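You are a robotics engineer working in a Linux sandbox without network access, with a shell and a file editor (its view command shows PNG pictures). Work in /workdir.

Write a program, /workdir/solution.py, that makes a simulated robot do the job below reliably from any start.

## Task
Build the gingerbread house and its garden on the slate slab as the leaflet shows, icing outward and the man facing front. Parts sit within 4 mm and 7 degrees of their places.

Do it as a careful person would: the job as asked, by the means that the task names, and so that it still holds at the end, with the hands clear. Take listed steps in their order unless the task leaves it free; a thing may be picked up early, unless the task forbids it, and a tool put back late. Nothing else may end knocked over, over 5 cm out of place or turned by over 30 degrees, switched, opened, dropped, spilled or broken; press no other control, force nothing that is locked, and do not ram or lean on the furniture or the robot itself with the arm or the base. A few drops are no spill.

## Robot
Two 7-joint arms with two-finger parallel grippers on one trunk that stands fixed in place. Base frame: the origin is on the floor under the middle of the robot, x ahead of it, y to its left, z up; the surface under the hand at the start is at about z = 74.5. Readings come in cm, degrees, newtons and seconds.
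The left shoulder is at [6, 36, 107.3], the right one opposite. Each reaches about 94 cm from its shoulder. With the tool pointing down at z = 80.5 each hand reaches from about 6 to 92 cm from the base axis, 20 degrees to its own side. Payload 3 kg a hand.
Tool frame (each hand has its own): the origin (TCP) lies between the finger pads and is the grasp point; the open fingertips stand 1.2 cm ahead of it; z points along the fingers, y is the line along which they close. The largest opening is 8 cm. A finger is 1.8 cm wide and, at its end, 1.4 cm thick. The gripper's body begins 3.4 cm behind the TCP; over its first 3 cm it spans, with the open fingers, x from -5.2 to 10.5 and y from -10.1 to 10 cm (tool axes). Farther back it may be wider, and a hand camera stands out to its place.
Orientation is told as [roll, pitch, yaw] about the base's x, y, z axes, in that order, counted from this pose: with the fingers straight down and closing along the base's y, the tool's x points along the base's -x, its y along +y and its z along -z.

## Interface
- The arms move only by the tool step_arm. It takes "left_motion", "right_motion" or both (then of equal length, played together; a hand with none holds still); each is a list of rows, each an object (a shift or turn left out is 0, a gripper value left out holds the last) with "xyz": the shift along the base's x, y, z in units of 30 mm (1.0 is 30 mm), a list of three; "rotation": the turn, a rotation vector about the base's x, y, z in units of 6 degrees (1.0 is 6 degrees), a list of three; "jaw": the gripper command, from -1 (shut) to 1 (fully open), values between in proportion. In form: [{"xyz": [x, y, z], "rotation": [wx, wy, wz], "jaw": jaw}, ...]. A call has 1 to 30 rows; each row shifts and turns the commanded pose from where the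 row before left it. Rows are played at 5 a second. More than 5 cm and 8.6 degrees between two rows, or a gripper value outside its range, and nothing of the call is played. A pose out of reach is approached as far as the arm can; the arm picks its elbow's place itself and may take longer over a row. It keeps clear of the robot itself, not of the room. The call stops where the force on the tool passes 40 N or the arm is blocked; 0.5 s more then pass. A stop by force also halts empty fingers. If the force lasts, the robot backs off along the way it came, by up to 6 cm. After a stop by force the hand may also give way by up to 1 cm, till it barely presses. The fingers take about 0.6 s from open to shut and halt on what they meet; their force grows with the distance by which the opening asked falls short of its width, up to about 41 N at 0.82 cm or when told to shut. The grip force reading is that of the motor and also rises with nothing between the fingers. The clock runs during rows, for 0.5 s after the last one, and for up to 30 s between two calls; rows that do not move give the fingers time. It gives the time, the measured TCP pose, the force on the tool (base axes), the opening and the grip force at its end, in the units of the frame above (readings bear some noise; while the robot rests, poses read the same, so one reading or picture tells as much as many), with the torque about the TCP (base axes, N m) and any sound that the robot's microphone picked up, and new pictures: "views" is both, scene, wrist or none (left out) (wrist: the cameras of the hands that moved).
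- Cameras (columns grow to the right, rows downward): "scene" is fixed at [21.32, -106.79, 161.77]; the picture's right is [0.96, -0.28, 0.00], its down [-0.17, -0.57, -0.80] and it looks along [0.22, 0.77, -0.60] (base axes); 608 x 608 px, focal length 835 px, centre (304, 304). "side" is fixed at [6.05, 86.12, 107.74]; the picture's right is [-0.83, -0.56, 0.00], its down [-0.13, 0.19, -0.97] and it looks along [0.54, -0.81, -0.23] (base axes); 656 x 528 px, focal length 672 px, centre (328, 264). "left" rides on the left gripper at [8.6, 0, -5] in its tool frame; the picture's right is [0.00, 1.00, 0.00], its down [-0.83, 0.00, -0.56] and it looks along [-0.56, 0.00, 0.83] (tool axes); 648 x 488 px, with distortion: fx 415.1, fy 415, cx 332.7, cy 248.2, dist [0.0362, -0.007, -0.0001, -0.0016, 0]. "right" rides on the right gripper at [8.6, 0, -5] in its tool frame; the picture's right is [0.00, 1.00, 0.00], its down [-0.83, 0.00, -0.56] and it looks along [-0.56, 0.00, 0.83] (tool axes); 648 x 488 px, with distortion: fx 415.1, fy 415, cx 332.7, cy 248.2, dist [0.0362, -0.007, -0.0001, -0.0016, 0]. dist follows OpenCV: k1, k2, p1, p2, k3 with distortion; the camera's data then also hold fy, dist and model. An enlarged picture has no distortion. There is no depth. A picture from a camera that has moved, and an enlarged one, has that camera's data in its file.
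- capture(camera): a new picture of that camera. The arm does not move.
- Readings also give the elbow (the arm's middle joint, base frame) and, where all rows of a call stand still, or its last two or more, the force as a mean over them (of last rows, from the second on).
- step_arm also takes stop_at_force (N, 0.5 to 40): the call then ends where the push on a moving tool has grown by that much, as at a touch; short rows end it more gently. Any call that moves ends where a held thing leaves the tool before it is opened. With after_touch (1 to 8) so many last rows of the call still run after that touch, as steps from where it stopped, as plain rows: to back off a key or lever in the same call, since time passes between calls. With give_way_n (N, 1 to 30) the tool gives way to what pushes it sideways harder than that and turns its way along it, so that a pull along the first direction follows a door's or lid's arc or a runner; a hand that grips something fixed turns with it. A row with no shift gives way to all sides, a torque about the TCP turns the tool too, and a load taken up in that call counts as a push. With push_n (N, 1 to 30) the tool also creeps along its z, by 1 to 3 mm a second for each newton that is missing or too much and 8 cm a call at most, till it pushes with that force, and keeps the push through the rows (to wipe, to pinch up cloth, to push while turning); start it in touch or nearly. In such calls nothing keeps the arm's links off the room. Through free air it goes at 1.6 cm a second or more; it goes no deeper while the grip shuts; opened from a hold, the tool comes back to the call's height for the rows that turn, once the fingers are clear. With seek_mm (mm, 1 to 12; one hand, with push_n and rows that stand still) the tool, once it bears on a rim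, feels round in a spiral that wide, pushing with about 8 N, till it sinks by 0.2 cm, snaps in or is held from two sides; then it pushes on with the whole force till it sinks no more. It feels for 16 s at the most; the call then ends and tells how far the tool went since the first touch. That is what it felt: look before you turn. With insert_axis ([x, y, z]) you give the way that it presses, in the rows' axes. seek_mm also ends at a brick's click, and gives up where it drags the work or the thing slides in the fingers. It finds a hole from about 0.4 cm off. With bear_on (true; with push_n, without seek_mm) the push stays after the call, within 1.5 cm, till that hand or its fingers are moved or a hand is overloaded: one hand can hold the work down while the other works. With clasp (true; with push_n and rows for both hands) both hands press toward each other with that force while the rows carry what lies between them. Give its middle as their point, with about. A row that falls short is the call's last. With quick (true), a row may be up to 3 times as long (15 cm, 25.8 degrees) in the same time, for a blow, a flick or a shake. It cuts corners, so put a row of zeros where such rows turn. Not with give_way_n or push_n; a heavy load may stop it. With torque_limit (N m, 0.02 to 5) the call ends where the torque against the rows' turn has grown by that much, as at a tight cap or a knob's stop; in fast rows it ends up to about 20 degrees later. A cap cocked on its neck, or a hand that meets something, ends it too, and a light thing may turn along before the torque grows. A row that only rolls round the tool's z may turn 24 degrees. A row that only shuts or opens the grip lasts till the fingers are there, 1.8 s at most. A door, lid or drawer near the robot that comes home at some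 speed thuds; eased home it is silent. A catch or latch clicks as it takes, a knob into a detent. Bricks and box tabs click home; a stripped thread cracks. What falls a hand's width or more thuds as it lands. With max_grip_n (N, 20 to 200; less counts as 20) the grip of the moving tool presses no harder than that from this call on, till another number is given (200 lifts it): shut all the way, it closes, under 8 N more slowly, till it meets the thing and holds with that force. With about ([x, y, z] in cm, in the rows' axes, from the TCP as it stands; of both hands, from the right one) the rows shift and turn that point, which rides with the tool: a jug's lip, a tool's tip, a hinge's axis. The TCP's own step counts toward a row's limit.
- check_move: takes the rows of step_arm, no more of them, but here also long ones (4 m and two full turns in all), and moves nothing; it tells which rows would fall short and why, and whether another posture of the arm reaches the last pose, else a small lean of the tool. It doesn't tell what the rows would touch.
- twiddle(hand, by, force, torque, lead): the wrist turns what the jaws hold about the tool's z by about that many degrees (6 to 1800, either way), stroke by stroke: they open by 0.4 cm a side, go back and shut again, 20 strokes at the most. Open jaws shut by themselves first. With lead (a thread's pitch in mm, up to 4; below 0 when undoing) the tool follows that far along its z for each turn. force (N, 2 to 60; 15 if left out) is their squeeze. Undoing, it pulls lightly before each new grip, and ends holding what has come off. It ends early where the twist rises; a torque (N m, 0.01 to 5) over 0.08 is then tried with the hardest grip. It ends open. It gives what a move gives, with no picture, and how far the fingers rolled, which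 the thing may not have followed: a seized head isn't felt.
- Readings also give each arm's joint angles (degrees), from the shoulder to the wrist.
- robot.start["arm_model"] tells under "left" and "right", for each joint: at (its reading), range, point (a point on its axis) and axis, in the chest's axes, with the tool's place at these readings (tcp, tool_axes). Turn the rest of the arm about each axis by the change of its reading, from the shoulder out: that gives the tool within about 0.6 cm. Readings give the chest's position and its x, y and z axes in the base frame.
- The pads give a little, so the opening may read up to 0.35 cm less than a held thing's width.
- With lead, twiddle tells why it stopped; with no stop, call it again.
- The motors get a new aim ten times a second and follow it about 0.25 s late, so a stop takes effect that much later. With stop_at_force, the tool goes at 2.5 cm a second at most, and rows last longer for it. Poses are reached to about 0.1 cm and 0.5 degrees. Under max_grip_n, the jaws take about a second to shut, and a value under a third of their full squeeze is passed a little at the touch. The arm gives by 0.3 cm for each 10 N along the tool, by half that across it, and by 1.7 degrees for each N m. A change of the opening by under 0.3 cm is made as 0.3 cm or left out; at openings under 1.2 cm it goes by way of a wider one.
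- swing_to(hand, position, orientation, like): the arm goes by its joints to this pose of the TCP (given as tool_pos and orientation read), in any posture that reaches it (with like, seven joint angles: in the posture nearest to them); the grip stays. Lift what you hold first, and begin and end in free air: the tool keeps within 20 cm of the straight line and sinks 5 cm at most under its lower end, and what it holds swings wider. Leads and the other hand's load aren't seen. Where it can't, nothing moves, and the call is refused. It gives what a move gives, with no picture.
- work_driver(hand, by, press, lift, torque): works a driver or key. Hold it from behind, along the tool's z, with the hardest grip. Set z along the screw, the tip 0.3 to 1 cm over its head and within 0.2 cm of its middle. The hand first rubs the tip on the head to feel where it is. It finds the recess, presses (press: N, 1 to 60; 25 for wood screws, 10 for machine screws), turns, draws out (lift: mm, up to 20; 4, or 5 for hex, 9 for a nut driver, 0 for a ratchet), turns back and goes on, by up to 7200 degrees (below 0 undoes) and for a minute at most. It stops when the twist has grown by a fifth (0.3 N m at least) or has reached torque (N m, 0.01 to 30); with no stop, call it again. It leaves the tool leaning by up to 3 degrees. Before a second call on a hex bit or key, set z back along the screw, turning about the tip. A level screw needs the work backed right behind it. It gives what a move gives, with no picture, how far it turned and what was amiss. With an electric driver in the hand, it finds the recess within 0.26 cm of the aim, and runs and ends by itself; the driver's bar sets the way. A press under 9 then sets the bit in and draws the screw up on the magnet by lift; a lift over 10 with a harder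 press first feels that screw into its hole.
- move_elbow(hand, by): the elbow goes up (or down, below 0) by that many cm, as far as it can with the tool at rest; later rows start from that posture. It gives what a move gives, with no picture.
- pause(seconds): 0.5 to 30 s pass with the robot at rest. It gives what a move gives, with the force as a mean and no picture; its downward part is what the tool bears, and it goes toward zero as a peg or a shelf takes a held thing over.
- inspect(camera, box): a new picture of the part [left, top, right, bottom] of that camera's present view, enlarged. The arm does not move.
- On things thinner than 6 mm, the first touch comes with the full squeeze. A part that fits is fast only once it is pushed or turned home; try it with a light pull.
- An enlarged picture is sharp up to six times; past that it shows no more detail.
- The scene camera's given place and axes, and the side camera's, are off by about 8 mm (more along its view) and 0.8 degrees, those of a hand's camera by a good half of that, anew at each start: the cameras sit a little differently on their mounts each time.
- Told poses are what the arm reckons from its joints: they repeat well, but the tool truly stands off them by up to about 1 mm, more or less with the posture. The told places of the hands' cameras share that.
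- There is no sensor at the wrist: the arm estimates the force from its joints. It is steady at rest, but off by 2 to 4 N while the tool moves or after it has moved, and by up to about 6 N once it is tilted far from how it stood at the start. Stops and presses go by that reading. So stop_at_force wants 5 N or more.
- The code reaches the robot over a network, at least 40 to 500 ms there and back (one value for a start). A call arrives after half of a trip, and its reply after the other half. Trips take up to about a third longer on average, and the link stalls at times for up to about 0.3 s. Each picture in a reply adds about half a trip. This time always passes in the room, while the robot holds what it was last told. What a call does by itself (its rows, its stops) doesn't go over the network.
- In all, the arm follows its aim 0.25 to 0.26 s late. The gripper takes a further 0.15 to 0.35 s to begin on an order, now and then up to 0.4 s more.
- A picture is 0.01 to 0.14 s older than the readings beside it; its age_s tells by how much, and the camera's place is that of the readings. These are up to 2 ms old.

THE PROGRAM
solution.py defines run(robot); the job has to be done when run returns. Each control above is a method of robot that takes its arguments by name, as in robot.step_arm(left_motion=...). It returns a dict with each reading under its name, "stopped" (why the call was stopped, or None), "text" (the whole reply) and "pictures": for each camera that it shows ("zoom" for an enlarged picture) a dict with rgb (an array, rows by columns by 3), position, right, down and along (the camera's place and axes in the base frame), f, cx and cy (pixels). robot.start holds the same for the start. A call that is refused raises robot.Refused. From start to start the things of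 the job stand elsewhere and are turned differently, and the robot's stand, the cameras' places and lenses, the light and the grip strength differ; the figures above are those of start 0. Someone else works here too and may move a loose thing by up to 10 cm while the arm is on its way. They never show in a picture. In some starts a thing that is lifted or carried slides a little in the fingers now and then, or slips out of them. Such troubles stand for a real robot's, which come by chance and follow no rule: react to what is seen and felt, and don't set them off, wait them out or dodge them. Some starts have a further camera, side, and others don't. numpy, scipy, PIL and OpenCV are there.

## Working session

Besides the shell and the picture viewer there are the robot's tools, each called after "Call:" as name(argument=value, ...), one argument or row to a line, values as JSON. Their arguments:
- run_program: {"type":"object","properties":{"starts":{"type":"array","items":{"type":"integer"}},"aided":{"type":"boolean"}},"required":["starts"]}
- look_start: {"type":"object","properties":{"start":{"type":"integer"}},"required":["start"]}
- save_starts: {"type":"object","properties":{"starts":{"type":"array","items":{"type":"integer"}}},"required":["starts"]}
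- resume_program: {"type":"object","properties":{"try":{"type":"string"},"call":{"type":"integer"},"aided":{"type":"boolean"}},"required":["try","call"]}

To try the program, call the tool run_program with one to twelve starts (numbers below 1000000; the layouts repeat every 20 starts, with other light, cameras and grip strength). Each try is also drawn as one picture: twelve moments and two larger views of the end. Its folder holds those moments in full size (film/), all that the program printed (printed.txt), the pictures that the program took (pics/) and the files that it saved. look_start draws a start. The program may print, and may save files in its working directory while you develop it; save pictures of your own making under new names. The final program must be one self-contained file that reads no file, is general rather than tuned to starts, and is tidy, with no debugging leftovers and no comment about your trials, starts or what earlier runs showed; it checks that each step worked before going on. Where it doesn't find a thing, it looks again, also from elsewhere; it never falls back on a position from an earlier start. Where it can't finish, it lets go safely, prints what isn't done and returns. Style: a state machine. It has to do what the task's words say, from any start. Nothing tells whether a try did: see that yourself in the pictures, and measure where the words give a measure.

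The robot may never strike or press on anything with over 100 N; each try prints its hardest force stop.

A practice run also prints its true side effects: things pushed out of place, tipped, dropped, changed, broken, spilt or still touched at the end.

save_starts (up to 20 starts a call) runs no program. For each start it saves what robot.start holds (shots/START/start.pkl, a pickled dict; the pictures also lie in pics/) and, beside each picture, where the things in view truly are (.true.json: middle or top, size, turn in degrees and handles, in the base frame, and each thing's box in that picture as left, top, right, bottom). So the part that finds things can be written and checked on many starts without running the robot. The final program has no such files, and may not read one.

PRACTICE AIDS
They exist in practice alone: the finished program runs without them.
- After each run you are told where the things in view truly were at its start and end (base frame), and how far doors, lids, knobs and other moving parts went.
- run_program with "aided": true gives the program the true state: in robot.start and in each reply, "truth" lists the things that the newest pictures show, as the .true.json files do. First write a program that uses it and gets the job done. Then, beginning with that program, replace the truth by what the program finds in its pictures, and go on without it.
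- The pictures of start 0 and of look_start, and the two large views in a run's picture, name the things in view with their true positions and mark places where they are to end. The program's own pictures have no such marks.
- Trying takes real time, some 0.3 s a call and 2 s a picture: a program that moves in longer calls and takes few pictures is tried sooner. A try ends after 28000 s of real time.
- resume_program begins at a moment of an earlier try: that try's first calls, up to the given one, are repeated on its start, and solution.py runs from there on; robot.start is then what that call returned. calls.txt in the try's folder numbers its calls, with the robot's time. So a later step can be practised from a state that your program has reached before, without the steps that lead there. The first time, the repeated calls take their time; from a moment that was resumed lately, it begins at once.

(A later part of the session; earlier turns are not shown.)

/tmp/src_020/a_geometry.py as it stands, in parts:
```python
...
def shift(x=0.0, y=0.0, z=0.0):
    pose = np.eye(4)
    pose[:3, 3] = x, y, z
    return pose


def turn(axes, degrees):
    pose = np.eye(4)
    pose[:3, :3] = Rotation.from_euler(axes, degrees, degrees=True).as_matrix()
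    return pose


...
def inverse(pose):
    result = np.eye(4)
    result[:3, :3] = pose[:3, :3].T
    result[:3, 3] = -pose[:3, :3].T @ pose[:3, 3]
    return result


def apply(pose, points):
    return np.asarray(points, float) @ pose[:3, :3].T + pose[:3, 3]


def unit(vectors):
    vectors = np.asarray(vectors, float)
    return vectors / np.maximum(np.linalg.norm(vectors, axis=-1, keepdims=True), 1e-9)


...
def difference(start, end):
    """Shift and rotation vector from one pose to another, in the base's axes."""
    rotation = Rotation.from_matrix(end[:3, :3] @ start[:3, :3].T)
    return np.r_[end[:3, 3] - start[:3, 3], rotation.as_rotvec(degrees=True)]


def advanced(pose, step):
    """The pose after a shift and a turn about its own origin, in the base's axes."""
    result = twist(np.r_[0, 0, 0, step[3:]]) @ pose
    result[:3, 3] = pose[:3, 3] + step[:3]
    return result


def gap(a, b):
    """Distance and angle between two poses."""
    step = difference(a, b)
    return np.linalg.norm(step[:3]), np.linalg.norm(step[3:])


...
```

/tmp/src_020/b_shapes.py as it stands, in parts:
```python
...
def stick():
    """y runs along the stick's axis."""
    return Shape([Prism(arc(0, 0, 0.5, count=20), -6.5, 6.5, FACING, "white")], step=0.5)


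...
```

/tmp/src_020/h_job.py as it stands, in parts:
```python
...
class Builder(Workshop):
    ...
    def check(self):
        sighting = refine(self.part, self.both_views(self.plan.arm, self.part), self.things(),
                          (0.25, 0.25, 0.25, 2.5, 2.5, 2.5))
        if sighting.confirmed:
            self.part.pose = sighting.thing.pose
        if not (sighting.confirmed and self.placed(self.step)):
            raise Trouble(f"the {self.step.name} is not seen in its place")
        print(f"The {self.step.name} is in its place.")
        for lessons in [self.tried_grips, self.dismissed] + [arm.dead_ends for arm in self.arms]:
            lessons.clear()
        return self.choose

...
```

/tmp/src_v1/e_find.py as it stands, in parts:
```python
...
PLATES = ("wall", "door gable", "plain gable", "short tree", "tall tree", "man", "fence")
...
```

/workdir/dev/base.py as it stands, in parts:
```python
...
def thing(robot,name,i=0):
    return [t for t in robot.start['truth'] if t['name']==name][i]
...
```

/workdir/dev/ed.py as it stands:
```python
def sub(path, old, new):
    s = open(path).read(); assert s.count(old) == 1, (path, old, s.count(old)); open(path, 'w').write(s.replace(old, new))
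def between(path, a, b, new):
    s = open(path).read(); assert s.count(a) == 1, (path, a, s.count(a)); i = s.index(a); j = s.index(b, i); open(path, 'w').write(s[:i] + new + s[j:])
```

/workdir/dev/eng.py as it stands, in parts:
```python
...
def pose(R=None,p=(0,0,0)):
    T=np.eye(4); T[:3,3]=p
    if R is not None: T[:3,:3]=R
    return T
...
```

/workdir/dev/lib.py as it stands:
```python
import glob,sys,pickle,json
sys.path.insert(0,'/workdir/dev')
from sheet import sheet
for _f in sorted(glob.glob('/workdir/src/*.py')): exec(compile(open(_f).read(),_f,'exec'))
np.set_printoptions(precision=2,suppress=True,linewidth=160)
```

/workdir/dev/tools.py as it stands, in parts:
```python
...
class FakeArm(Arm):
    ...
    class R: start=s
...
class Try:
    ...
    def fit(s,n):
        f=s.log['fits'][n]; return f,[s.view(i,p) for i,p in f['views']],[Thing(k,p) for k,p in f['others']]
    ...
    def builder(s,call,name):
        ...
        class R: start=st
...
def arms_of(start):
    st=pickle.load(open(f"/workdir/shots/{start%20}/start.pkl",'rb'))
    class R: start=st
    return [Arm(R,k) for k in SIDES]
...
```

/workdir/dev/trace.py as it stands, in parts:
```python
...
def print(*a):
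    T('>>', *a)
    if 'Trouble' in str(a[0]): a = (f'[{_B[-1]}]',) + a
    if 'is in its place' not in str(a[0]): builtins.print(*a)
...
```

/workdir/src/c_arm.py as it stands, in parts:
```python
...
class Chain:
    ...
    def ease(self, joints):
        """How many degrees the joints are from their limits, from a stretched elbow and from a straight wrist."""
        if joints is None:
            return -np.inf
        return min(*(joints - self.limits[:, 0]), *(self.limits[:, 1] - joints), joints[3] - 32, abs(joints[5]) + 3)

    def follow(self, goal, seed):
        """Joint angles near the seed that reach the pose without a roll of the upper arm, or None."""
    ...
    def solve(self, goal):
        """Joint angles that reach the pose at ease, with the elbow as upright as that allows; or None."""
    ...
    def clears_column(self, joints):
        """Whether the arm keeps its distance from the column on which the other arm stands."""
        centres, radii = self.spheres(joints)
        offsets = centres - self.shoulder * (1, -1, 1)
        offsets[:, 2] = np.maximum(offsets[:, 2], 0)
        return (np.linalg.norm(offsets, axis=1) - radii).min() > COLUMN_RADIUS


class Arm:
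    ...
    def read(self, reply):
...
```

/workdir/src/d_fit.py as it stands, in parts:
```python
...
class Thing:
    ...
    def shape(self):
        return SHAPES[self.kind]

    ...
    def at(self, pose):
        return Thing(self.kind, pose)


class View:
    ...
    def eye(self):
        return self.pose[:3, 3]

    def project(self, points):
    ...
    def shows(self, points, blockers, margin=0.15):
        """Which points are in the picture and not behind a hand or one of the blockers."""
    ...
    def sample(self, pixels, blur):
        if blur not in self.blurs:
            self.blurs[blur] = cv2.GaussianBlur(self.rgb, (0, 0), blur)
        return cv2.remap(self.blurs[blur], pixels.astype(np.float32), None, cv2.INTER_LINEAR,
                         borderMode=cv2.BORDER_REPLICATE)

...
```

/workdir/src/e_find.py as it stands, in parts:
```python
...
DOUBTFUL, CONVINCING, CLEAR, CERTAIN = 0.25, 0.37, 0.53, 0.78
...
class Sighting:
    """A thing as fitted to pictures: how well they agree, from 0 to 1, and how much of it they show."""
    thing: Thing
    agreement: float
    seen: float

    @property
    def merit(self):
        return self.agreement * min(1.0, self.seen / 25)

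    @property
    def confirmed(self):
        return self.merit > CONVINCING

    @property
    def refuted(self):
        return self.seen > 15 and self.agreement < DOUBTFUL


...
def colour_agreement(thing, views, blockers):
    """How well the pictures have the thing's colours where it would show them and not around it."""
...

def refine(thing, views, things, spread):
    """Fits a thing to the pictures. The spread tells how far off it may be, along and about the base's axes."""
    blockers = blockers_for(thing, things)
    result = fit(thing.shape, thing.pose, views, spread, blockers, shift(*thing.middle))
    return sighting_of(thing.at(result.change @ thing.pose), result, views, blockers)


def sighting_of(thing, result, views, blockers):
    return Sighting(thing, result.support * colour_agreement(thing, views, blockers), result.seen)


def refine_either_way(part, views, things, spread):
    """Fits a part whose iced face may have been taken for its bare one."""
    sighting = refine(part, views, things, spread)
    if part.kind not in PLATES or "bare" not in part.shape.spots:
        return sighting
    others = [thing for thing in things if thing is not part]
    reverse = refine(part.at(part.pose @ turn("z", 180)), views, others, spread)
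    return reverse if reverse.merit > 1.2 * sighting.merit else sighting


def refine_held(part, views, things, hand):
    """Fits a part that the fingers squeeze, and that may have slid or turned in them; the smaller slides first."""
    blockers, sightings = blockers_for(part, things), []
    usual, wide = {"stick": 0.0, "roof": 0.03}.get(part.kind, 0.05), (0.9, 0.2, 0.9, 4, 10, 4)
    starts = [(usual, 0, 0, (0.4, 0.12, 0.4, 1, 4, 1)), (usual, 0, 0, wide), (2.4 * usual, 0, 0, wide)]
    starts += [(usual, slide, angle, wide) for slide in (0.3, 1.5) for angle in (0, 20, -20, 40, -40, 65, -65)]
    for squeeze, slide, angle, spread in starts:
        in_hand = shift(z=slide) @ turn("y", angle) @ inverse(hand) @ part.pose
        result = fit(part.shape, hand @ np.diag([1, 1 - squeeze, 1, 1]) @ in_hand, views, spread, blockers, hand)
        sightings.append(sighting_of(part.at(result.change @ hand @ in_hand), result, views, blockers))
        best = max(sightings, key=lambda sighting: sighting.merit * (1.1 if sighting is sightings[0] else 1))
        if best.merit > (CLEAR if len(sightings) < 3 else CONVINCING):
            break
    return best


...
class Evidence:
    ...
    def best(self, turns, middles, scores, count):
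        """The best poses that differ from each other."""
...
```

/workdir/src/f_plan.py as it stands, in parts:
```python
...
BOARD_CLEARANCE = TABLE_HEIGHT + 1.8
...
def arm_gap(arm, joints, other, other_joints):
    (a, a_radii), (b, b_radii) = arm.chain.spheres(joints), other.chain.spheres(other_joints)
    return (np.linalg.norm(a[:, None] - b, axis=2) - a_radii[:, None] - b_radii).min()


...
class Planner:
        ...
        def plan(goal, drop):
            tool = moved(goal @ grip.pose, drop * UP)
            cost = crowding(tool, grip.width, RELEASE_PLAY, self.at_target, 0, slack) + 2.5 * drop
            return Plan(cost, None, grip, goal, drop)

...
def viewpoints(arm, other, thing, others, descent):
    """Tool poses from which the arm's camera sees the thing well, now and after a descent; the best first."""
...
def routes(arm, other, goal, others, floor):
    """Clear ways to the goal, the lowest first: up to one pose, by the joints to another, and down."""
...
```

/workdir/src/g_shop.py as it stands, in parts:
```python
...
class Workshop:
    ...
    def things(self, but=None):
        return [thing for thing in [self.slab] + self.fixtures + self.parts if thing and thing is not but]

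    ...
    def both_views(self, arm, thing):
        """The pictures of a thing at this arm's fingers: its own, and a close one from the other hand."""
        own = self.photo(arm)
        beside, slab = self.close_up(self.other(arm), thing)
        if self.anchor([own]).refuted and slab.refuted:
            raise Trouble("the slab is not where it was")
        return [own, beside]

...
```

View /tmp/s.png

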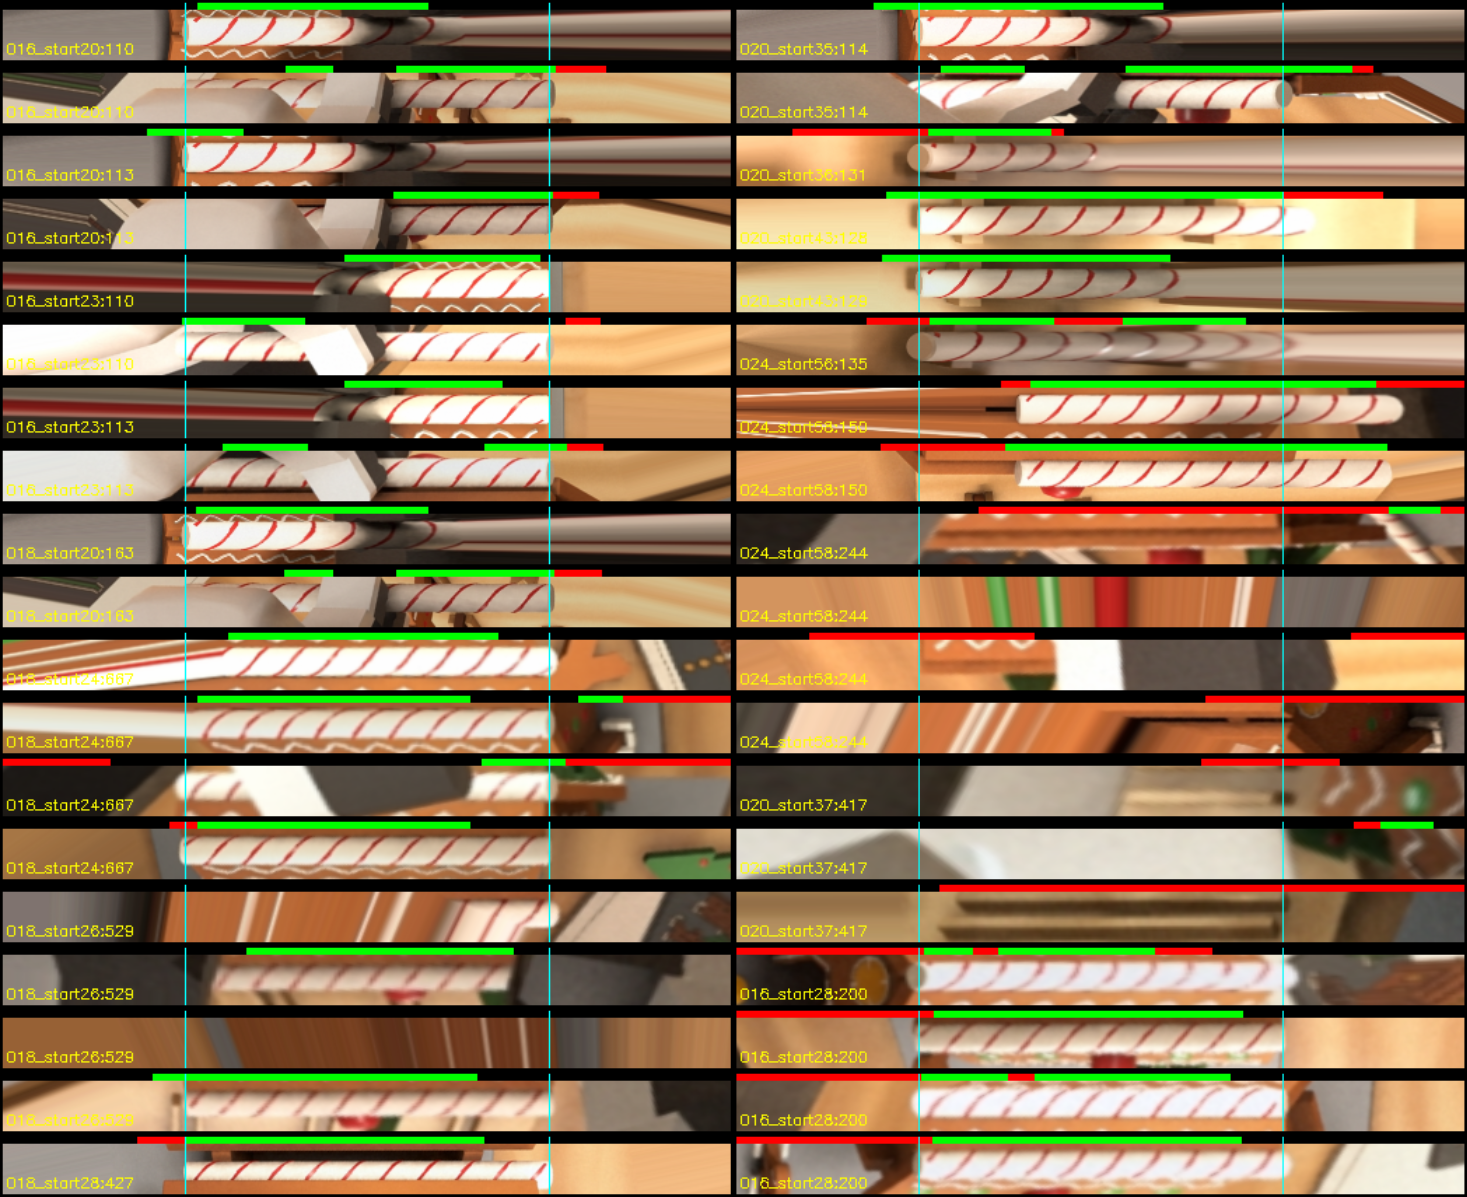

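```bash
cd /workdir; export PYTHONPATH=dev:/tmp:$PYTHONPATH; cp -r src /tmp/src_024; cat dev/ed.py; python3 - <<'E'
import re
p='/workdir/src/e_find.py'; s=open(p).read()
s=s.replace('''def refine(thing, views, things, spread):''','''def striped_share(stick, views, blockers):
    """How much of the stick's length has its red stripes, where the pictures show it large enough for them."""
    points, axis = apply(stick.pose, np.outer(np.arange(-6.5, 6.5, 0.05), (0, 1, 0))), stick.pose[:3, 1]
    striped, judged, pitch = [np.ones(40, bool)], [np.ones(40, bool)], np.ones((1, 31))
    for view in views:
        sight = unit(view.eye - points)
        front = points + 0.5 * unit(sight - np.outer(sight @ axis, axis))
        pixels = view.project(front)
        large = np.linalg.norm(np.gradient(pixels, axis=0), axis=1) > 0.4
        shown = large & view.shows(front + 0.3 * sight, blockers, 0.0)
        redness = -np.diff(np.log(view.sample(pixels[None], 0.6) + 6))[..., 0] - np.float32(view.cast[0])
        ground = cv2.morphologyEx(redness, cv2.MORPH_OPEN, np.ones((1, 15)))
        striped.append(cv2.dilate(np.uint8((redness - ground > 0.08) & (ground < 0.25)), pitch)[0])
        judged.append(cv2.erode(np.uint8([shown]), pitch)[0] > 0)
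    return np.concatenate(striped)[np.concatenate(judged)].mean()


def refine(thing, views, things, spread):''')
s=s.replace('''    return Sighting(thing, result.support * colour_agreement(thing, views, blockers), result.seen)
''','''    agreement = result.support * colour_agreement(thing, views, blockers)
    if thing.kind == "stick":
        agreement *= 0.3 + 0.7 * striped_share(thing, views, blockers)
    return Sighting(thing, agreement, result.seen)
''')
a=s.index('def refine_either_way'); b=s.index('def refine_held')
s=s[:a]+'''def refine_widely(part, views, things, spread):
    """Fits a part whose iced face may have been taken for its bare one, or a stick that may lie off along its axis."""
    changes, lead = [], 1.2
    if part.kind == "stick":
        changes, lead = [shift(y=side * slide) for slide in (1, 2, 3, 4, 5) for side in (-1, 1)], 1.04
    elif part.kind in PLATES and "bare" in part.shape.spots:
        changes = [turn("z", 180)]
    others = [thing for thing in things if thing is not part]
    first, *rivals = (refine(part.at(part.pose @ change), views, others, spread) for change in [np.eye(4)] + changes)
    return max([first] + [rival for rival in rivals if rival.merit > lead * first.merit], key=lambda best: best.merit)


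'''+s[b:]
open(p,'w').write(s)
for f in ('g_shop','h_job'):
    p=f'/workdir/src/{f}.py'; s=open(p).read(); open(p,'w').write(s.replace('refine_either_way','refine_widely'))
E
cat > /tmp/st5.py <<'E'
from tools import *
L=pickle.load(open('/tmp/stickfits.pkl','rb')); rng=np.random.default_rng(int(sys.argv[2])); res=[]; last=None
for n,k,state,m in L:
    if m<0.25 or state not in sys.argv[1].split(','): continue
    if n!=last: R=Try(n); last=n
    f,V,O=R.fit(k); O=[o for o in O if o.kind!='leaflet']; th=Thing('stick',f['result']); e=[]; ms=[]; t=time.time()
    sp=f.get('spread',(0.25,0.25,0.25,2.5,2.5,2.5))
    for s in (rng.uniform(0.5,4)*rng.choice([-1,1]),0):
        c=refine_widely(th.at(th.pose@shift(y=s)),V,O,sp); e+=[s,(inverse(th.pose)@c.thing.pose)[1,3]]; ms.append(c.merit)
    res.append(np.abs(e)[[1,3]])
    if np.abs(e)[[1,3]].max()>0.15 or ms[1]<0.85*m: print(n,k,state,m,np.round(e[:2]+e[3:],2),np.round(ms,2),f'{(time.time()-t)/2:.1f}s',flush=True)
print(len(res),np.percentile(res,[50,80,90,95],axis=0).T)
E
(python3 /tmp/st5.py locate,check 0 > /tmp/a.txt &  python3 /tmp/st5.py review,search 0 > /tmp/b.txt; wait); cat /tmp/a.txt /tmp/b.txt
```

```text
def sub(path, old, new):
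    s = open(path).read(); assert s.count(old) == 1, (path, old, s.count(old)); open(path, 'w').write(s.replace(old, new))
def between(path, a, b, new):
    s = open(path).read(); assert s.count(a) == 1, (path, a, s.count(a)); i = s.index(a); j = s.index(b, i); open(path, 'w').write(s[:i] + new + s[j:])
024_start58 133 locate 0.53 [-1.31  2.77  2.78] [0.8 0.8] 0.5s
024_start58 150 check 0.55 [-3.31  1.93  3.55] [0.54 0.72] 1.0s
024_start58 276 locate 0.31 [1.43 1.65 1.57] [0.17 0.18] 0.6s
024_start58 278 locate 0.33 [2.39 3.36 5.  ] [0.15 0.15] 0.6s
024_start58 280 locate 0.33 [-3.76 -1.98 -1.98] [0.3 0.3] 0.6s
024_start58 295 locate 0.3 [ 0.64  0.   -0.05] [0.16 0.15] 0.6s
024_start58 297 locate 0.29 [ 2.65 -0.28 -0.27] [0.12 0.12] 0.6s
024_start58 299 locate 0.38 [ 0.6  -1.08 -1.07] [0.12 0.13] 0.5s
77 [[0.   0.01 0.03 1.7 ]
 [0.   0.01 0.03 1.65]]
018_start24 45 search 0.79 [ 1.59 -0.28 -0.05] [0.8  0.79] 0.8s
018_start26 45 search 0.81 [ 2.53  0.27 -0.06] [0.81 0.81] 0.7s
018_start26 348 search 0.83 [ 0.87  0.64 -0.03] [0.82 0.83] 0.7s
018_start28 121 search 0.75 [-3.82 -3.75 -3.84] [0.77 0.77] 0.9s
018_start28 203 search 0.67 [-2.24 -0.22 -0.02] [0.66 0.67] 0.7s
018_start28 417 search 0.49 [-1.95 -0.66  0.01] [0.47 0.46] 1.8s
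018_start28 441 search 0.62 [2.99 3.77 4.95] [0.66 0.66] 1.3s
018_start28 538 search 0.37 [-3.76  0.32  3.1 ] [0.41 0.4 ] 1.3s
018_start28 568 search 0.55 [-3.05 -6.05 -5.08] [0.33 0.32] 1.2s
018_start28 646 search 0.34 [3.75 5.67 3.61] [0.43 0.2 ] 1.4s
018_start29 47 search 0.38 [0.55 0.55 0.  ] [0.38 0.38] 0.6s
020_start32 62 search 0.86 [-3.38  0.54  0.03] [0.87 0.87] 0.7s
020_start32 90 search 0.61 [-1.31 -1.11 -2.  ] [0.66 0.65] 0.6s
020_start35 176 search 0.85 [0.6  0.25 0.  ] [0.84 0.85] 0.8s
020_start35 188 search 0.84 [ 0.56  0.23 -0.  ] [0.84 0.84] 0.8s
020_start35 200 search 0.84 [-3.15  0.81  0.  ] [0.83 0.84] 0.8s
020_start35 213 search 0.44 [ 3.75 -1.25 -0.  ] [0.45 0.44] 0.7s
020_start37 367 search 0.32 [-1.35  2.   -0.03] [0.14 0.14] 0.5s
020_start37 384 search 0.39 [-3.61 -0.7   0.  ] [0.13 0.13] 1.8s
020_start37 417 search 0.39 [-0.94 -0.87 -0.87] [0.17 0.17] 1.1s
020_start37 444 search 0.38 [ 1.51 -3.58 -4.91] [0.16 0.16] 1.8s
020_start37 474 search 0.41 [ 2.44 -1.34 -3.93] [0.17 0.17] 1.3s
020_start37 489 search 0.49 [-3.33  0.56  0.02] [0.17 0.16] 1.8s
024_start52 218 search 0.69 [3.38 5.68 4.75] [0.52 0.51] 1.0s
024_start52 277 search 0.68 [-3.4   0.36  0.03] [0.68 0.68] 1.1s
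024_start55 47 search 0.79 [-0.78 -0.46  0.06] [0.78 0.79] 0.7s
024_start56 47 search 0.89 [-3.53 -0.44 -0.02] [0.89 0.89] 0.6s
024_start58 47 search 0.58 [3.21 3.2  3.08] [0.81 0.81] 0.7s
024_start58 185 search 0.46 [1.58 3.49 3.48] [0.77 0.77] 1.2s
024_start58 244 search 0.31 [-3.52  0.02  0.05] [0.14 0.13] 1.4s
024_start58 267 review 0.37 [-3.58  0.02  0.  ] [0.13 0.13] 1.9s
024_start58 286 search 0.35 [ 1.71 -0.85 -0.71] [0.12 0.12] 1.9s
116 [[0.01 0.36 0.99 3.51]
 [0.   0.02 0.79 3.67]]
```

```bash
cd /workdir; export PYTHONPATH=dev:/tmp:$PYTHONPATH; grep -n "def refine_widely" -A12 src/e_find.py; cat > /tmp/st6.py <<'E'
from tools import *
for a in sys.argv[1:]:
    n,k=a.split(':'); R=Try(n); f,V,O=R.fit(int(k)); O=[o for o in O if o.kind!='leaflet']; th=Thing('stick',f['result'])
    sp=f.get('spread',(0.25,0.25,0.25,2.5,2.5,2.5)); print(a,th.middle)
    S=[refine(th.at(th.pose@shift(y=s)),V,O,sp) for s in range(-5,6)]
    print('  ',' '.join(f'{(inverse(th.pose)@x.thing.pose)[1,3]:.1f}:{x.merit:.2f}/{x.seen:.0f}' for x in S))
E
python3 /tmp/st6.py 018_start28:121 020_start32:90 024_start52:218 024_start52:277 024_start58:47 024_start58:133 024_start58:150 024_start58:185 024_start58:280
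```

```text
92:def refine_widely(part, views, things, spread):
93-    """Fits a part whose iced face may have been taken for its bare one, or a stick that may lie off along its axis."""
94-    changes, lead = [], 1.2
95-    if part.kind == "stick":
96-        changes, lead = [shift(y=side * slide) for slide in (1, 2, 3, 4, 5) for side in (-1, 1)], 1.04
97-    elif part.kind in PLATES and "bare" in part.shape.spots:
98-        changes = [turn("z", 180)]
99-    others = [thing for thing in things if thing is not part]
100-    first, *rivals = (refine(part.at(part.pose @ change), views, others, spread) for change in [np.eye(4)] + changes)
101-    return max([first] + [rival for rival in rivals if rival.merit > lead * first.merit], key=lambda best: best.merit)
102-
103-
104-def refine_held(part, views, things, hand):
018_start28:121 [ 54.15 -37.49  76.58]
   -5.0:0.75/50 -3.8:0.77/60 -3.3:0.76/62 -2.3:0.74/85 -0.8:0.68/132 -0.0:0.70/153 0.8:0.48/172 1.9:0.36/197 3.0:0.27/225 4.4:0.20/255 5.3:0.17/274
020_start32:90 [ 65.46 -36.54  76.6 ]
   -5.0:0.30/46 -3.9:0.42/37 -2.8:0.64/29 -2.0:0.65/27 -0.8:0.64/18 0.0:0.61/17 1.0:0.33/11 2.0:0.13/4 3.0:0.00/0 4.0:0.00/0 5.0:0.00/0
024_start52:218 [59.17 -6.78 87.9 ]
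   -4.8:0.16/174 -4.1:0.21/191 -2.8:0.26/159 -2.1:0.31/173 -0.1:0.49/153 -0.1:0.49/161 0.7:0.49/179 2.1:0.48/104 3.0:0.49/96 4.3:0.51/86 4.8:0.51/88
024_start52:277 [59.19 -6.75 87.93]
   -5.2:0.26/222 -4.1:0.30/173 -2.8:0.41/153 -1.9:0.43/182 -0.8:0.58/150 0.0:0.68/109 0.7:0.64/155 2.1:0.63/84 3.0:0.64/64 4.3:0.63/82 4.7:0.59/59
024_start58:47 [ 54.14 -35.65  76.59]
   -5.0:0.34/98 -3.9:0.40/112 -2.8:0.46/121 -2.2:0.45/117 -1.0:0.52/123 0.0:0.57/123 1.1:0.66/126 2.2:0.71/121 3.1:0.81/115 4.1:0.76/111 5.0:0.76/95
024_start58:133 [ 54.19 -36.07  76.56]
   -5.2:0.22/94 -3.9:0.26/102 -2.7:0.29/113 -1.8:0.38/121 -0.9:0.40/122 0.2:0.49/122 1.2:0.57/122 2.7:0.76/124 2.8:0.80/116 3.8:0.75/109 4.9:0.78/93
024_start58:150 [56.91 -6.24 87.81]
   -4.8:0.28/116 -3.9:0.30/128 -2.8:0.35/140 -1.7:0.37/159 -1.1:0.40/164 -0.0:0.48/168 1.2:0.52/177 2.3:0.55/199 3.5:0.72/202 3.6:0.72/201 4.8:0.60/194
024_start58:185 [56.81 -6.28 87.79]
   -5.1:0.13/158 -3.7:0.18/161 -3.2:0.21/173 -2.1:0.29/160 -0.8:0.38/153 0.3:0.46/157 1.1:0.50/164 2.3:0.60/173 3.5:0.77/181 3.5:0.77/181 5.0:0.54/195
024_start58:280 [56.62 -5.64 87.13]
   -4.6:0.17/62 -3.8:0.08/67 -2.7:0.09/80 -2.0:0.30/77 -0.4:0.14/65 0.0:0.13/68 0.8:0.11/64 2.1:0.09/71 3.2:0.07/76 3.8:0.06/78 5.1:0.07/67
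```

```bash
cd /workdir; export PYTHONPATH=dev:/tmp:$PYTHONPATH; python3 - <<'E'
from ed import *
p='/workdir/src/e_find.py'
between(p,'def refine_widely','def refine_held','''def refine_widely(part, views, things, spread):
    """Fits a part whose iced face may have been taken for its bare one, or a stick that may lie off along its axis."""
    def variant(change):
        return refine(part.at(part.pose @ change), views, [thing for thing in things if thing is not part], spread)

    sighting = variant(np.eye(4))
    if part.kind == "stick":
        slid = max((variant(shift(y=slide)) for slide in range(-5, 6) if slide), key=lambda rival: rival.weight)
        return slid if slid.merit > sighting.merit and slid.weight > max(sighting.weight, 0) + 5 else sighting
    if part.kind in PLATES and "bare" in part.shape.spots:
        reverse = variant(turn("z", 180))
        return reverse if reverse.merit > 1.2 * sighting.merit else sighting
    return sighting


''')
sub(p,'''    @property
    def confirmed(self):''','''    @property
    def weight(self):
        return (self.agreement - CONVINCING) * self.seen

    @property
    def confirmed(self):''')
sub('/workdir/src/h_job.py','''        sighting = refine(self.part, self.both_views(self.plan.arm, self.part), self.things(),
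                          (0.25, 0.25, 0.25, 2.5, 2.5, 2.5))''','''        views = self.both_views(self.plan.arm, self.part)
        sighting = refine_widely(self.part, views, self.things(), (0.25, 0.25, 0.25, 2.5, 2.5, 2.5))''')
E
(python3 /tmp/st5.py locate,check 1 > /tmp/a.txt &  python3 /tmp/st5.py review,search 1 > /tmp/b.txt; wait); cat /tmp/a.txt /tmp/b.txt
```

```text
020_start37 143 check 0.71 [ 3.63 -0.28  0.  ] [0.71 0.7 ] 1.1s
024_start58 133 locate 0.53 [2.01 2.7  2.78] [0.8 0.8] 0.6s
024_start58 150 check 0.55 [-3.54  1.39  3.54] [0.52 0.72] 1.0s
024_start58 276 locate 0.31 [ 3.34  3.23 -0.01] [0.09 0.12] 0.6s
024_start58 278 locate 0.33 [ 1.7   0.97 -0.  ] [0.12 0.14] 0.6s
024_start58 280 locate 0.33 [1.19 1.33 0.  ] [0.1  0.13] 0.6s
024_start58 295 locate 0.3 [-3.99 -3.91 -0.05] [0.07 0.15] 0.6s
024_start58 297 locate 0.29 [-1.4  -1.37 -0.27] [0.11 0.12] 0.6s
024_start58 299 locate 0.38 [ 0.76  0.47 -0.  ] [0.05 0.04] 0.5s
77 [[0.   0.01 0.35 1.37]
 [0.   0.   0.02 0.03]]
018_start24 45 search 0.79 [ 3.71  0.35 -0.05] [0.77 0.79] 0.7s
018_start26 45 search 0.81 [-3.02  0.79 -0.06] [0.81 0.81] 0.7s
018_start26 348 search 0.83 [ 3.87  0.64 -0.03] [0.82 0.83] 0.7s
018_start28 45 search 0.81 [-2.56  0.27 -0.02] [0.81 0.81] 0.7s
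018_start28 121 search 0.75 [-3.39 -3.52 -0.  ] [0.76 0.7 ] 0.9s
018_start28 203 search 0.67 [ 1.36  1.06 -0.02] [0.67 0.67] 0.7s
018_start28 259 search 0.79 [ 1.24  0.96 -0.04] [0.78 0.8 ] 0.6s
018_start28 417 search 0.49 [-3.41 -0.65  0.01] [0.47 0.46] 1.7s
018_start28 441 search 0.62 [-3.39 -1.21 -0.  ] [0.64 0.62] 1.0s
018_start28 538 search 0.37 [-1.08 -1.23 -0.03] [0.38 0.38] 1.3s
018_start28 568 search 0.55 [-1.61 -1.69 -0.  ] [0.27 0.3 ] 1.1s
018_start28 646 search 0.34 [ 2.92  2.86 -0.13] [0.16 0.17] 1.1s
018_start29 47 search 0.38 [-1.89 -1.89  0.  ] [0.34 0.38] 0.5s
020_start32 62 search 0.86 [ 3.04 -0.77  0.03] [0.86 0.87] 0.6s
020_start32 90 search 0.61 [ 2.01 -0.84  0.01] [0.64 0.61] 0.5s
020_start33 229 search 0.4 [ 1.7  1.8 -0. ] [0.3 0.4] 0.7s
020_start35 200 search 0.84 [2.94 3.09 0.  ] [0.75 0.84] 0.8s
020_start35 213 search 0.44 [-1.82 -1.76 -0.  ] [0.43 0.44] 0.7s
020_start37 367 search 0.32 [-1.79 -1.81 -0.03] [0.13 0.14] 0.5s
020_start37 384 search 0.39 [-0.88 -0.72  0.  ] [0.13 0.13] 1.6s
020_start37 417 search 0.39 [-1.49 -1.42 -0.01] [0.16 0.15] 1.1s
020_start37 444 search 0.38 [ 1.6   1.95 -0.03] [0.14 0.15] 1.6s
020_start37 474 search 0.41 [-2.52 -2.44 -0.03] [0.17 0.16] 1.1s
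020_start37 489 search 0.49 [3.9  3.92 0.02] [0.13 0.16] 1.7s
024_start52 68 search 0.89 [-2.27  0.63  0.02] [0.89 0.89] 0.6s
024_start52 119 search 0.62 [1.53 1.5  0.  ] [0.51 0.62] 0.4s
024_start52 218 search 0.69 [ 3.19  3.05 -0.05] [0.5  0.49] 1.1s
024_start52 277 search 0.68 [1.02 0.73 0.03] [0.64 0.68] 1.1s
024_start55 47 search 0.79 [-1.53 -0.3   0.06] [0.79 0.79] 0.8s
024_start56 47 search 0.89 [-1.31  0.52 -0.02] [0.89 0.89] 0.6s
024_start58 47 search 0.58 [2.33 2.71 3.08] [0.8  0.81] 0.7s
024_start58 185 search 0.46 [-1.58  3.48  3.48] [0.77 0.77] 1.5s
024_start58 244 search 0.31 [-3.79 -3.79  0.05] [0.08 0.13] 1.4s
024_start58 267 review 0.37 [-1.2  -1.25  0.  ] [0.12 0.13] 2.0s
024_start58 286 search 0.35 [ 3.15  2.77 -0.02] [0.09 0.11] 2.0s
116 [[0.01 0.84 1.85 2.91]
 [0.   0.01 0.03 0.05]]
```

```bash
cd /workdir; export PYTHONPATH=dev:/tmp:$PYTHONPATH; cat > /tmp/rev.py <<'E'
from tools import *
out=[]
for d in sorted(glob.glob('/workdir/runs/02[04]_*')):
    n=d.split('/')[-1]; R=Try(n)
    for k,f in enumerate(R.log['fits']):
        if f.get('kind') in('wall','door gable','plain gable','man') and f['views'] and R.log['views'][f['views'][0][0]]['state']=='check':
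            f,V,O=R.fit(k); th=Thing(f['kind'],f['pose'])
            r=refine(th.at(th.pose@turn('z',180)),V,O,f['spread']); out.append((round(r.merit/max(f['merit'],.01),2),n,k,f['kind'],round(f['merit'],2)))
print(len(out)); [print(o) for o in sorted(out)[::-1][:8]]
E
timeout 500 python3 /tmp/rev.py; grep -n "REFUSED\|SHORT\|STOP\|Trouble" runs/024_start52/trace.txt | cut -c1-260; sed -n 192,208p runs/024_start52/calls.txt
```

```text
80
(np.float64(0.76), '024_start58', 235, 'man', np.float64(0.6))
(np.float64(0.76), '020_start42', 189, 'man', np.float64(0.57))
(np.float64(0.75), '020_start41', 187, 'man', np.float64(0.59))
(np.float64(0.74), '024_start55', 232, 'man', np.float64(0.55))
(np.float64(0.73), '020_start33', 264, 'man', np.float64(0.66))
(np.float64(0.72), '024_start52', 268, 'man', np.float64(0.59))
(np.float64(0.71), '020_start32', 239, 'man', np.float64(0.59))
(np.float64(0.69), '020_start36', 59, 'wall', np.float64(0.54))
64:   STOP left stopped in row 15 (left hand): the force on the tool changed by as much as was asked; the  [] [-0.2, -0.1, 0.8] left to go [ 0.03  0.   -1.01] w 0.68
161:   SHORT right [23.57  0.1 ] [110.  -51.8 -30.8 134.6 -54.6  91.6  87.3] clock: 336.0 left_tool_pos: [54.83, -7.08, 92.89] left_orientation: [-0.1, -0.1, -87.7] left_ft_force: [0.0, -1.3, -0.4] left_torque: [0.09, -0.1, -0.
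162:>> Trouble: the right hand was stopped on its way down
186:   REFUSED swing_to it found no way there; nothing moved
187:   REFUSED swing_to it found no way there; nothing moved
188:   REFUSED swing_to it found no way there; nothing moved
189:   REFUSED swing_to it found no way there; nothing moved
310:   STOP right stopped in row 3 (right hand): the force on the tool changed by as much as was asked; the  [] [-0.1, 0.7, 4.0] left to go [-0.15 -0.09 -0.47] w 0.88
390:   STOP left stopped in row 16 (left hand): the force on the tool changed by as much as was asked; the  [] [-1.3, -0.2, 0.5] left to go [-0.07  0.07 -0.98] w 0.64
480:   STOP right stopped in row 11 (right hand): the force on the tool changed by as much as was asked; the [] [0.5, 0.2, 1.4] left to go [-0.04 -0.06 -0.51] w 0.68
507:   STOP right stopped in row 14 (right hand): the force on the tool changed by as much as was asked; the [] [1.0, 0.3, 0.1] left to go [-0.04 -0.06 -1.81] w 0.64
549:   REFUSED swing_to it found no way there; nothing moved
550:   REFUSED swing_to it found no way there; nothing moved
567:   REFUSED swing_to it found no way there; nothing moved
568:   REFUSED swing_to it found no way there; nothing moved
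192 310.7 s capture
193 312.5 s step_arm
194 314.3 s step_arm
195 315.5 s step_arm
196 316.8 s swing_to
197 318.9 s swing_to
198 322.6 s step_arm
199 327.3 s step_arm
200 329.2 s swing_to
201 331.1 s swing_to
202 332.9 s swing_to
203 334.9 s swing_to
204 336.0 s step_arm
205 339.6 s pause
206 342.3 s swing_to
207 344.2 s swing_to
208 346.2 s swing_to
```

```bash
cd /workdir; export PYTHONPATH=dev:/tmp:$PYTHONPATH; sed -n 154,194p runs/024_start52/trace.txt | cut -c1-330; cat > /tmp/o52.py <<'E'
from tools import *
R=Try('024_start52')
S=[s for s in R.log['states'] if 190<=s['call']<=210]
for s in S: print(s['name'],s['call'],[ (a['aim'][:3,3],a['joints']) for a in s['arms']])
a=arms_of(52)[1]; print(a.chain.limits.T)
E
python3 /tmp/o52.py
```

```text
   fit#102 door gable v[53] agree 0.71 seen 70 [ 0.21 -0.19 -0.1   0.13  0.33  0.11]
grasp [door gable] call 189 t 307.2 real 371
   fit#103 door gable v[54] agree 0.67 seen 75 [ 0.01 -0.01  0.04 -0.1  -0.54 -0.32]
   closed 0.68
lift [door gable] call 193 t 310.6 real 377
carry [door gable] call 194 t 314.3 real 380
   setting left [-0.    0.    9.25] w 0.68 tilt 0 0 drop 0.05 cost 0.1 0s
   SHORT right [23.57  0.1 ] [110.  -51.8 -30.8 134.6 -54.6  91.6  87.3] clock: 336.0 left_tool_pos: [54.83, -7.08, 92.89] left_orientation: [-0.1, -0.1, -87.7] left_ft_force: [0.0, -1.3, -0.4] left_torque: [0.09, -0.1, -0.
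>> Trouble: the right hand was stopped on its way down
recover [door gable] call 204 t 336.0 real 417
search [door gable] call 205 t 336.0 real 422
   fit#104 slab v[55] agree 0.59 seen 574 [-0.01  0.14 -0.05  0.05 -0.04 -0.08]
   fit#105 slab v[56] agree 0.60 seen 633 [ 0.02  0.11 -0.07  0.04  0.07  0.03]
   fit#106 plain gable v[55, 56] agree 0.61 seen 81 [-0.04  0.01  0.02 -0.16 -0.23 -0.47]
   fit#107 plain gable v[55, 56] agree 0.65 seen 76 [-0.04  0.02 -0.01 -0.39 -0.21 -0.45]
   fit#108 tall tree v[55, 56] agree 0.53 seen 4 [-0.    0.01  0.01 -0.    0.   -0.03]
   fit#109 tall tree v[55, 56] agree 0.58 seen 4 [ 0.12 -0.06  0.   -0.16 -0.33  0.25]
   fit#110 wall v[55, 56] agree 0.87 seen 213 [-0.01  0.03 -0.06  0.34  0.32  0.21]
   fit#111 wall v[55, 56] agree 0.26 seen 305 [-0.01  0.03 -0.05  0.36  0.27  0.19]
   fit#112 wall v[55, 56] agree 0.69 seen 417 [-0.01  0.03 -0.06  0.4   0.08 -0.12]
   fit#113 wall v[55, 56] agree 0.40 seen 298 [-0.01  0.01 -0.05  0.37 -0.   -0.13]
   fit#114 man v[55, 56] agree 0.79 seen 22 [ 0.02 -0.2   0.01 -0.46  0.32 -0.34]
   fit#115 man v[55, 56] agree 0.70 seen 17 [ 0.01 -0.21  0.01 -0.33  0.3  -0.27]
   fit#116 short tree v[55, 56] agree 0.54 seen 24 [-0.2  -0.08 -0.07  0.18  0.68  0.13]
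   fit#117 short tree v[55, 56] agree 0.61 seen 46 [-0.19 -0.01 -0.15  0.46  0.04  0.18]
   fit#118 fence v[55, 56] agree 0.00 seen 0 [0. 0. 0. 0. 0. 0.]
   fit#119 stick v[55, 56] agree 0.62 seen 38 [ 0.08 -0.05  0.04 -0.25 -0.09  0.4 ]
   fit#120 roof v[55, 56] agree 0.81 seen 147 [-0.   -0.18  0.04  0.46  0.18  0.25]
   fit#121 roof v[55, 56] agree 0.00 seen 0 [0. 0. 0. 0. 0. 0.]
choose [door gable] call 213 t 357.0 real 452
carry [door gable] call 213 t 357.0 real 452
   setting left [-0.    0.    9.25] w 0.68 tilt 0 0 drop 0.05 cost 0.1 0s
   REFUSED swing_to it found no way there; nothing moved
   REFUSED swing_to it found no way there; nothing moved
   REFUSED swing_to it found no way there; nothing moved
   REFUSED swing_to it found no way there; nothing moved
   fit#122 slab v[58, 59] agree 0.59 seen 925 [-0.05 -0.01 -0.   -0.03  0.01 -0.05]
   fit#123 slab v[57] agree 0.61 seen 395 [-0.02  0.   -0.07 -0.05 -0.01  0.02]
   fit#124 door gable v[57, 59] agree 0.77 seen 414 tool [-0.01  0.02  0.04 -0.11  0.05  0.01]
align [door gable] call 225 t 368.6 real 474
insert [door gable] call 226 t 370.3 real 476
lift 193 [(array([66.87, 20.47, 84.61]), array([ 13.6,  31.3,   0.8, 109.7,  -0.6,  39. , -74.7])), (array([ 62.62, -29.05, 100.93]), array([   2.1,    8.7,    0.7,  117. ,   18.5,   57.8, -107.3]))]
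carry 194 [(array([66.87, 20.47, 87.11]), array([ 13.4,  28.6,   1. , 109.8,  -0.6,  41.6, -74.7])), (array([ 62.62, -29.05, 100.93]), array([   2.1,    8.7,    0.7,  117. ,   18.5,   57.8, -107.3]))]
recover 204 [(array([54.81, -7.1 , 92.95]), array([ 39.7,  26.8,   1.8, 103. ,  -0.9,  50.3, -45.8])), (array([ 32.17,  -7.08, 124.21]), array([110. , -51.8, -30.8, 134.6, -54.6,  91.6,  87.3]))]
search 205 [(array([54.81, -7.1 , 92.95]), array([ 39.7,  26.7,   1.8, 103.1,  -0.9,  50.3, -45.7])), (array([ 32.17,  -7.08, 124.21]), array([110. , -51.8, -30.8, 134.5, -54.6,  91.6,  87.3]))]
[[-164.  -99. -164.    6. -164.  -33. -209.]
 [ 164.   99.  164.  174.  164.  179.  119.]]
```

```bash
cd /workdir; export PYTHONPATH=dev:/tmp:$PYTHONPATH; cat > /tmp/o52.py <<'E'
from tools import *
R=Try('024_start52')
B=R.builder(194,'carry'); L,Rt=B.arms
S=[s for s in R.log['states'] if s['call']==204][0]
L.pose=L.aim=S['arms'][0]['aim']; L.joints=S['arms'][0]['joints']; L.held.pose=L.pose@L.in_hand
end=S['arms'][1]['pose']
for tool in viewpoints(Rt,L,B.part,B.things(but=B.part),7.8)[:4]:
    print('goal',tool[:3,3],gap(tool,end),Rt.chain.solve(tool))
    for start,e,j in islice(routes(Rt,L,tool,B.things(),BOARD_CLEARANCE),1):
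        print('  start',start[:3,3],'end',e[:3,3],j,gap(e,end))
        seed=j
        for h in np.linspace(0,1,6):
            seed=Rt.chain.follow(advanced(e,h*difference(e,tool)),seed); print('     ',seed,round(Rt.chain.ease(seed)),Rt.chain.clears_column(seed),round(arm_gap(Rt,seed,L,L.joints),1))
E
python3 /tmp/o52.py
```

```text
goal [ 41.06 -18.63 106.07] (np.float64(23.269915204012964), np.float64(42.51815584820147)) [ -4.85 -39.71  30.   156.82  32.67  47.72 -38.37]
  start [ 62.62 -29.05 100.93] end [ 41.06 -18.63 106.07] [ -4.85 -39.71  30.   156.82  32.67  47.72 -38.37] (np.float64(23.269915204012964), np.float64(42.51815584820147))
      [ -4.85 -39.71  30.   156.82  32.67  47.72 -38.37] 17 True 6.9
      [ -4.85 -39.71  30.   156.82  32.67  47.72 -38.37] 17 True 6.9
      [ -4.85 -39.71  30.   156.82  32.67  47.72 -38.37] 17 True 6.9
      [ -4.85 -39.71  30.   156.82  32.67  47.72 -38.37] 17 True 6.9
      [ -4.85 -39.71  30.   156.82  32.67  47.72 -38.37] 17 True 6.9
      [ -4.85 -39.71  30.   156.82  32.67  47.72 -38.37] 17 True 6.9
goal [ 32.13  -7.1  100.72] (np.float64(23.486781758382534), np.float64(0.10000919851038817)) [ 83.63 -32.85 -30.   160.73 -61.68  47.59  98.91]
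  start [ 62.62 -29.05 114.93] end [ 32.13  -7.1  125.72] [110.27 -51.23 -30.   132.34 -53.85  93.06  86.47] (np.float64(1.513942025935359), np.float64(0.10000919851038817))
      [110.27 -51.23 -30.   132.34 -53.85  93.06  86.47] 33 True 4.0
      [103.99 -50.53 -30.   140.03 -53.57  84.73  87.61] 31 True 1.7
      [ 98.09 -48.61 -30.   146.87 -53.99  76.05  89.02] 27 True 1.1
      [ 92.66 -45.22 -30.   152.76 -55.27  66.96  91.05] 21 True 1.9
      [ 87.8  -40.06 -30.   157.49 -57.67  57.43  94.13] 17 True 3.8
      [ 83.63 -32.85 -30.   160.73 -61.68  47.58  98.91] 13 True 6.9
goal [ 47.09 -20.46  97.34] (np.float64(33.519336817544854), np.float64(59.900000013932235)) [ -9.58 -17.07  30.   155.46  65.43  30.11 -94.66]
  start [ 62.62 -29.05 100.93] end [ 47.09 -20.46  97.34] [ -9.58 -17.07  30.   155.46  65.43  30.11 -94.66] (np.float64(33.519336817544854), np.float64(59.900000013932235))
      [ -9.58 -17.07  30.   155.46  65.43  30.11 -94.66] 19 True 5.1
      [ -9.58 -17.07  30.   155.46  65.43  30.11 -94.66] 19 True 5.1
      [ -9.58 -17.07  30.   155.46  65.43  30.11 -94.66] 19 True 5.1
      [ -9.58 -17.07  30.   155.46  65.43  30.11 -94.66] 19 True 5.1
      [ -9.58 -17.07  30.   155.46  65.43  30.11 -94.66] 19 True 5.1
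      [ -9.58 -17.07  30.   155.46  65.43  30.11 -94.66] 19 True 5.1
goal [ 43.47 -26.74 100.72] (np.float64(32.64478108300497), np.float64(59.900000013932235)) [-21.36 -34.09  30.   161.76  62.34  46.95 -97.4 ]
  start [ 62.62 -29.05 100.93] end [ 43.47 -26.74 100.72] [-21.36 -34.09  30.   161.76  62.34  46.95 -97.4 ] (np.float64(32.64478108300497), np.float64(59.900000013932235))
      [-21.36 -34.09  30.   161.76  62.34  46.95 -97.4 ] 12 True 12.1
      [-21.36 -34.09  30.   161.76  62.34  46.95 -97.4 ] 12 True 12.1
      [-21.36 -34.09  30.   161.76  62.34  46.95 -97.4 ] 12 True 12.1
      [-21.36 -34.09  30.   161.76  62.34  46.95 -97.4 ] 12 True 12.1
      [-21.36 -34.09  30.   161.76  62.34  46.95 -97.4 ] 12 True 12.1
      [-21.36 -34.09  30.   161.76  62.34  46.95 -97.4 ] 12 True 12.1
```

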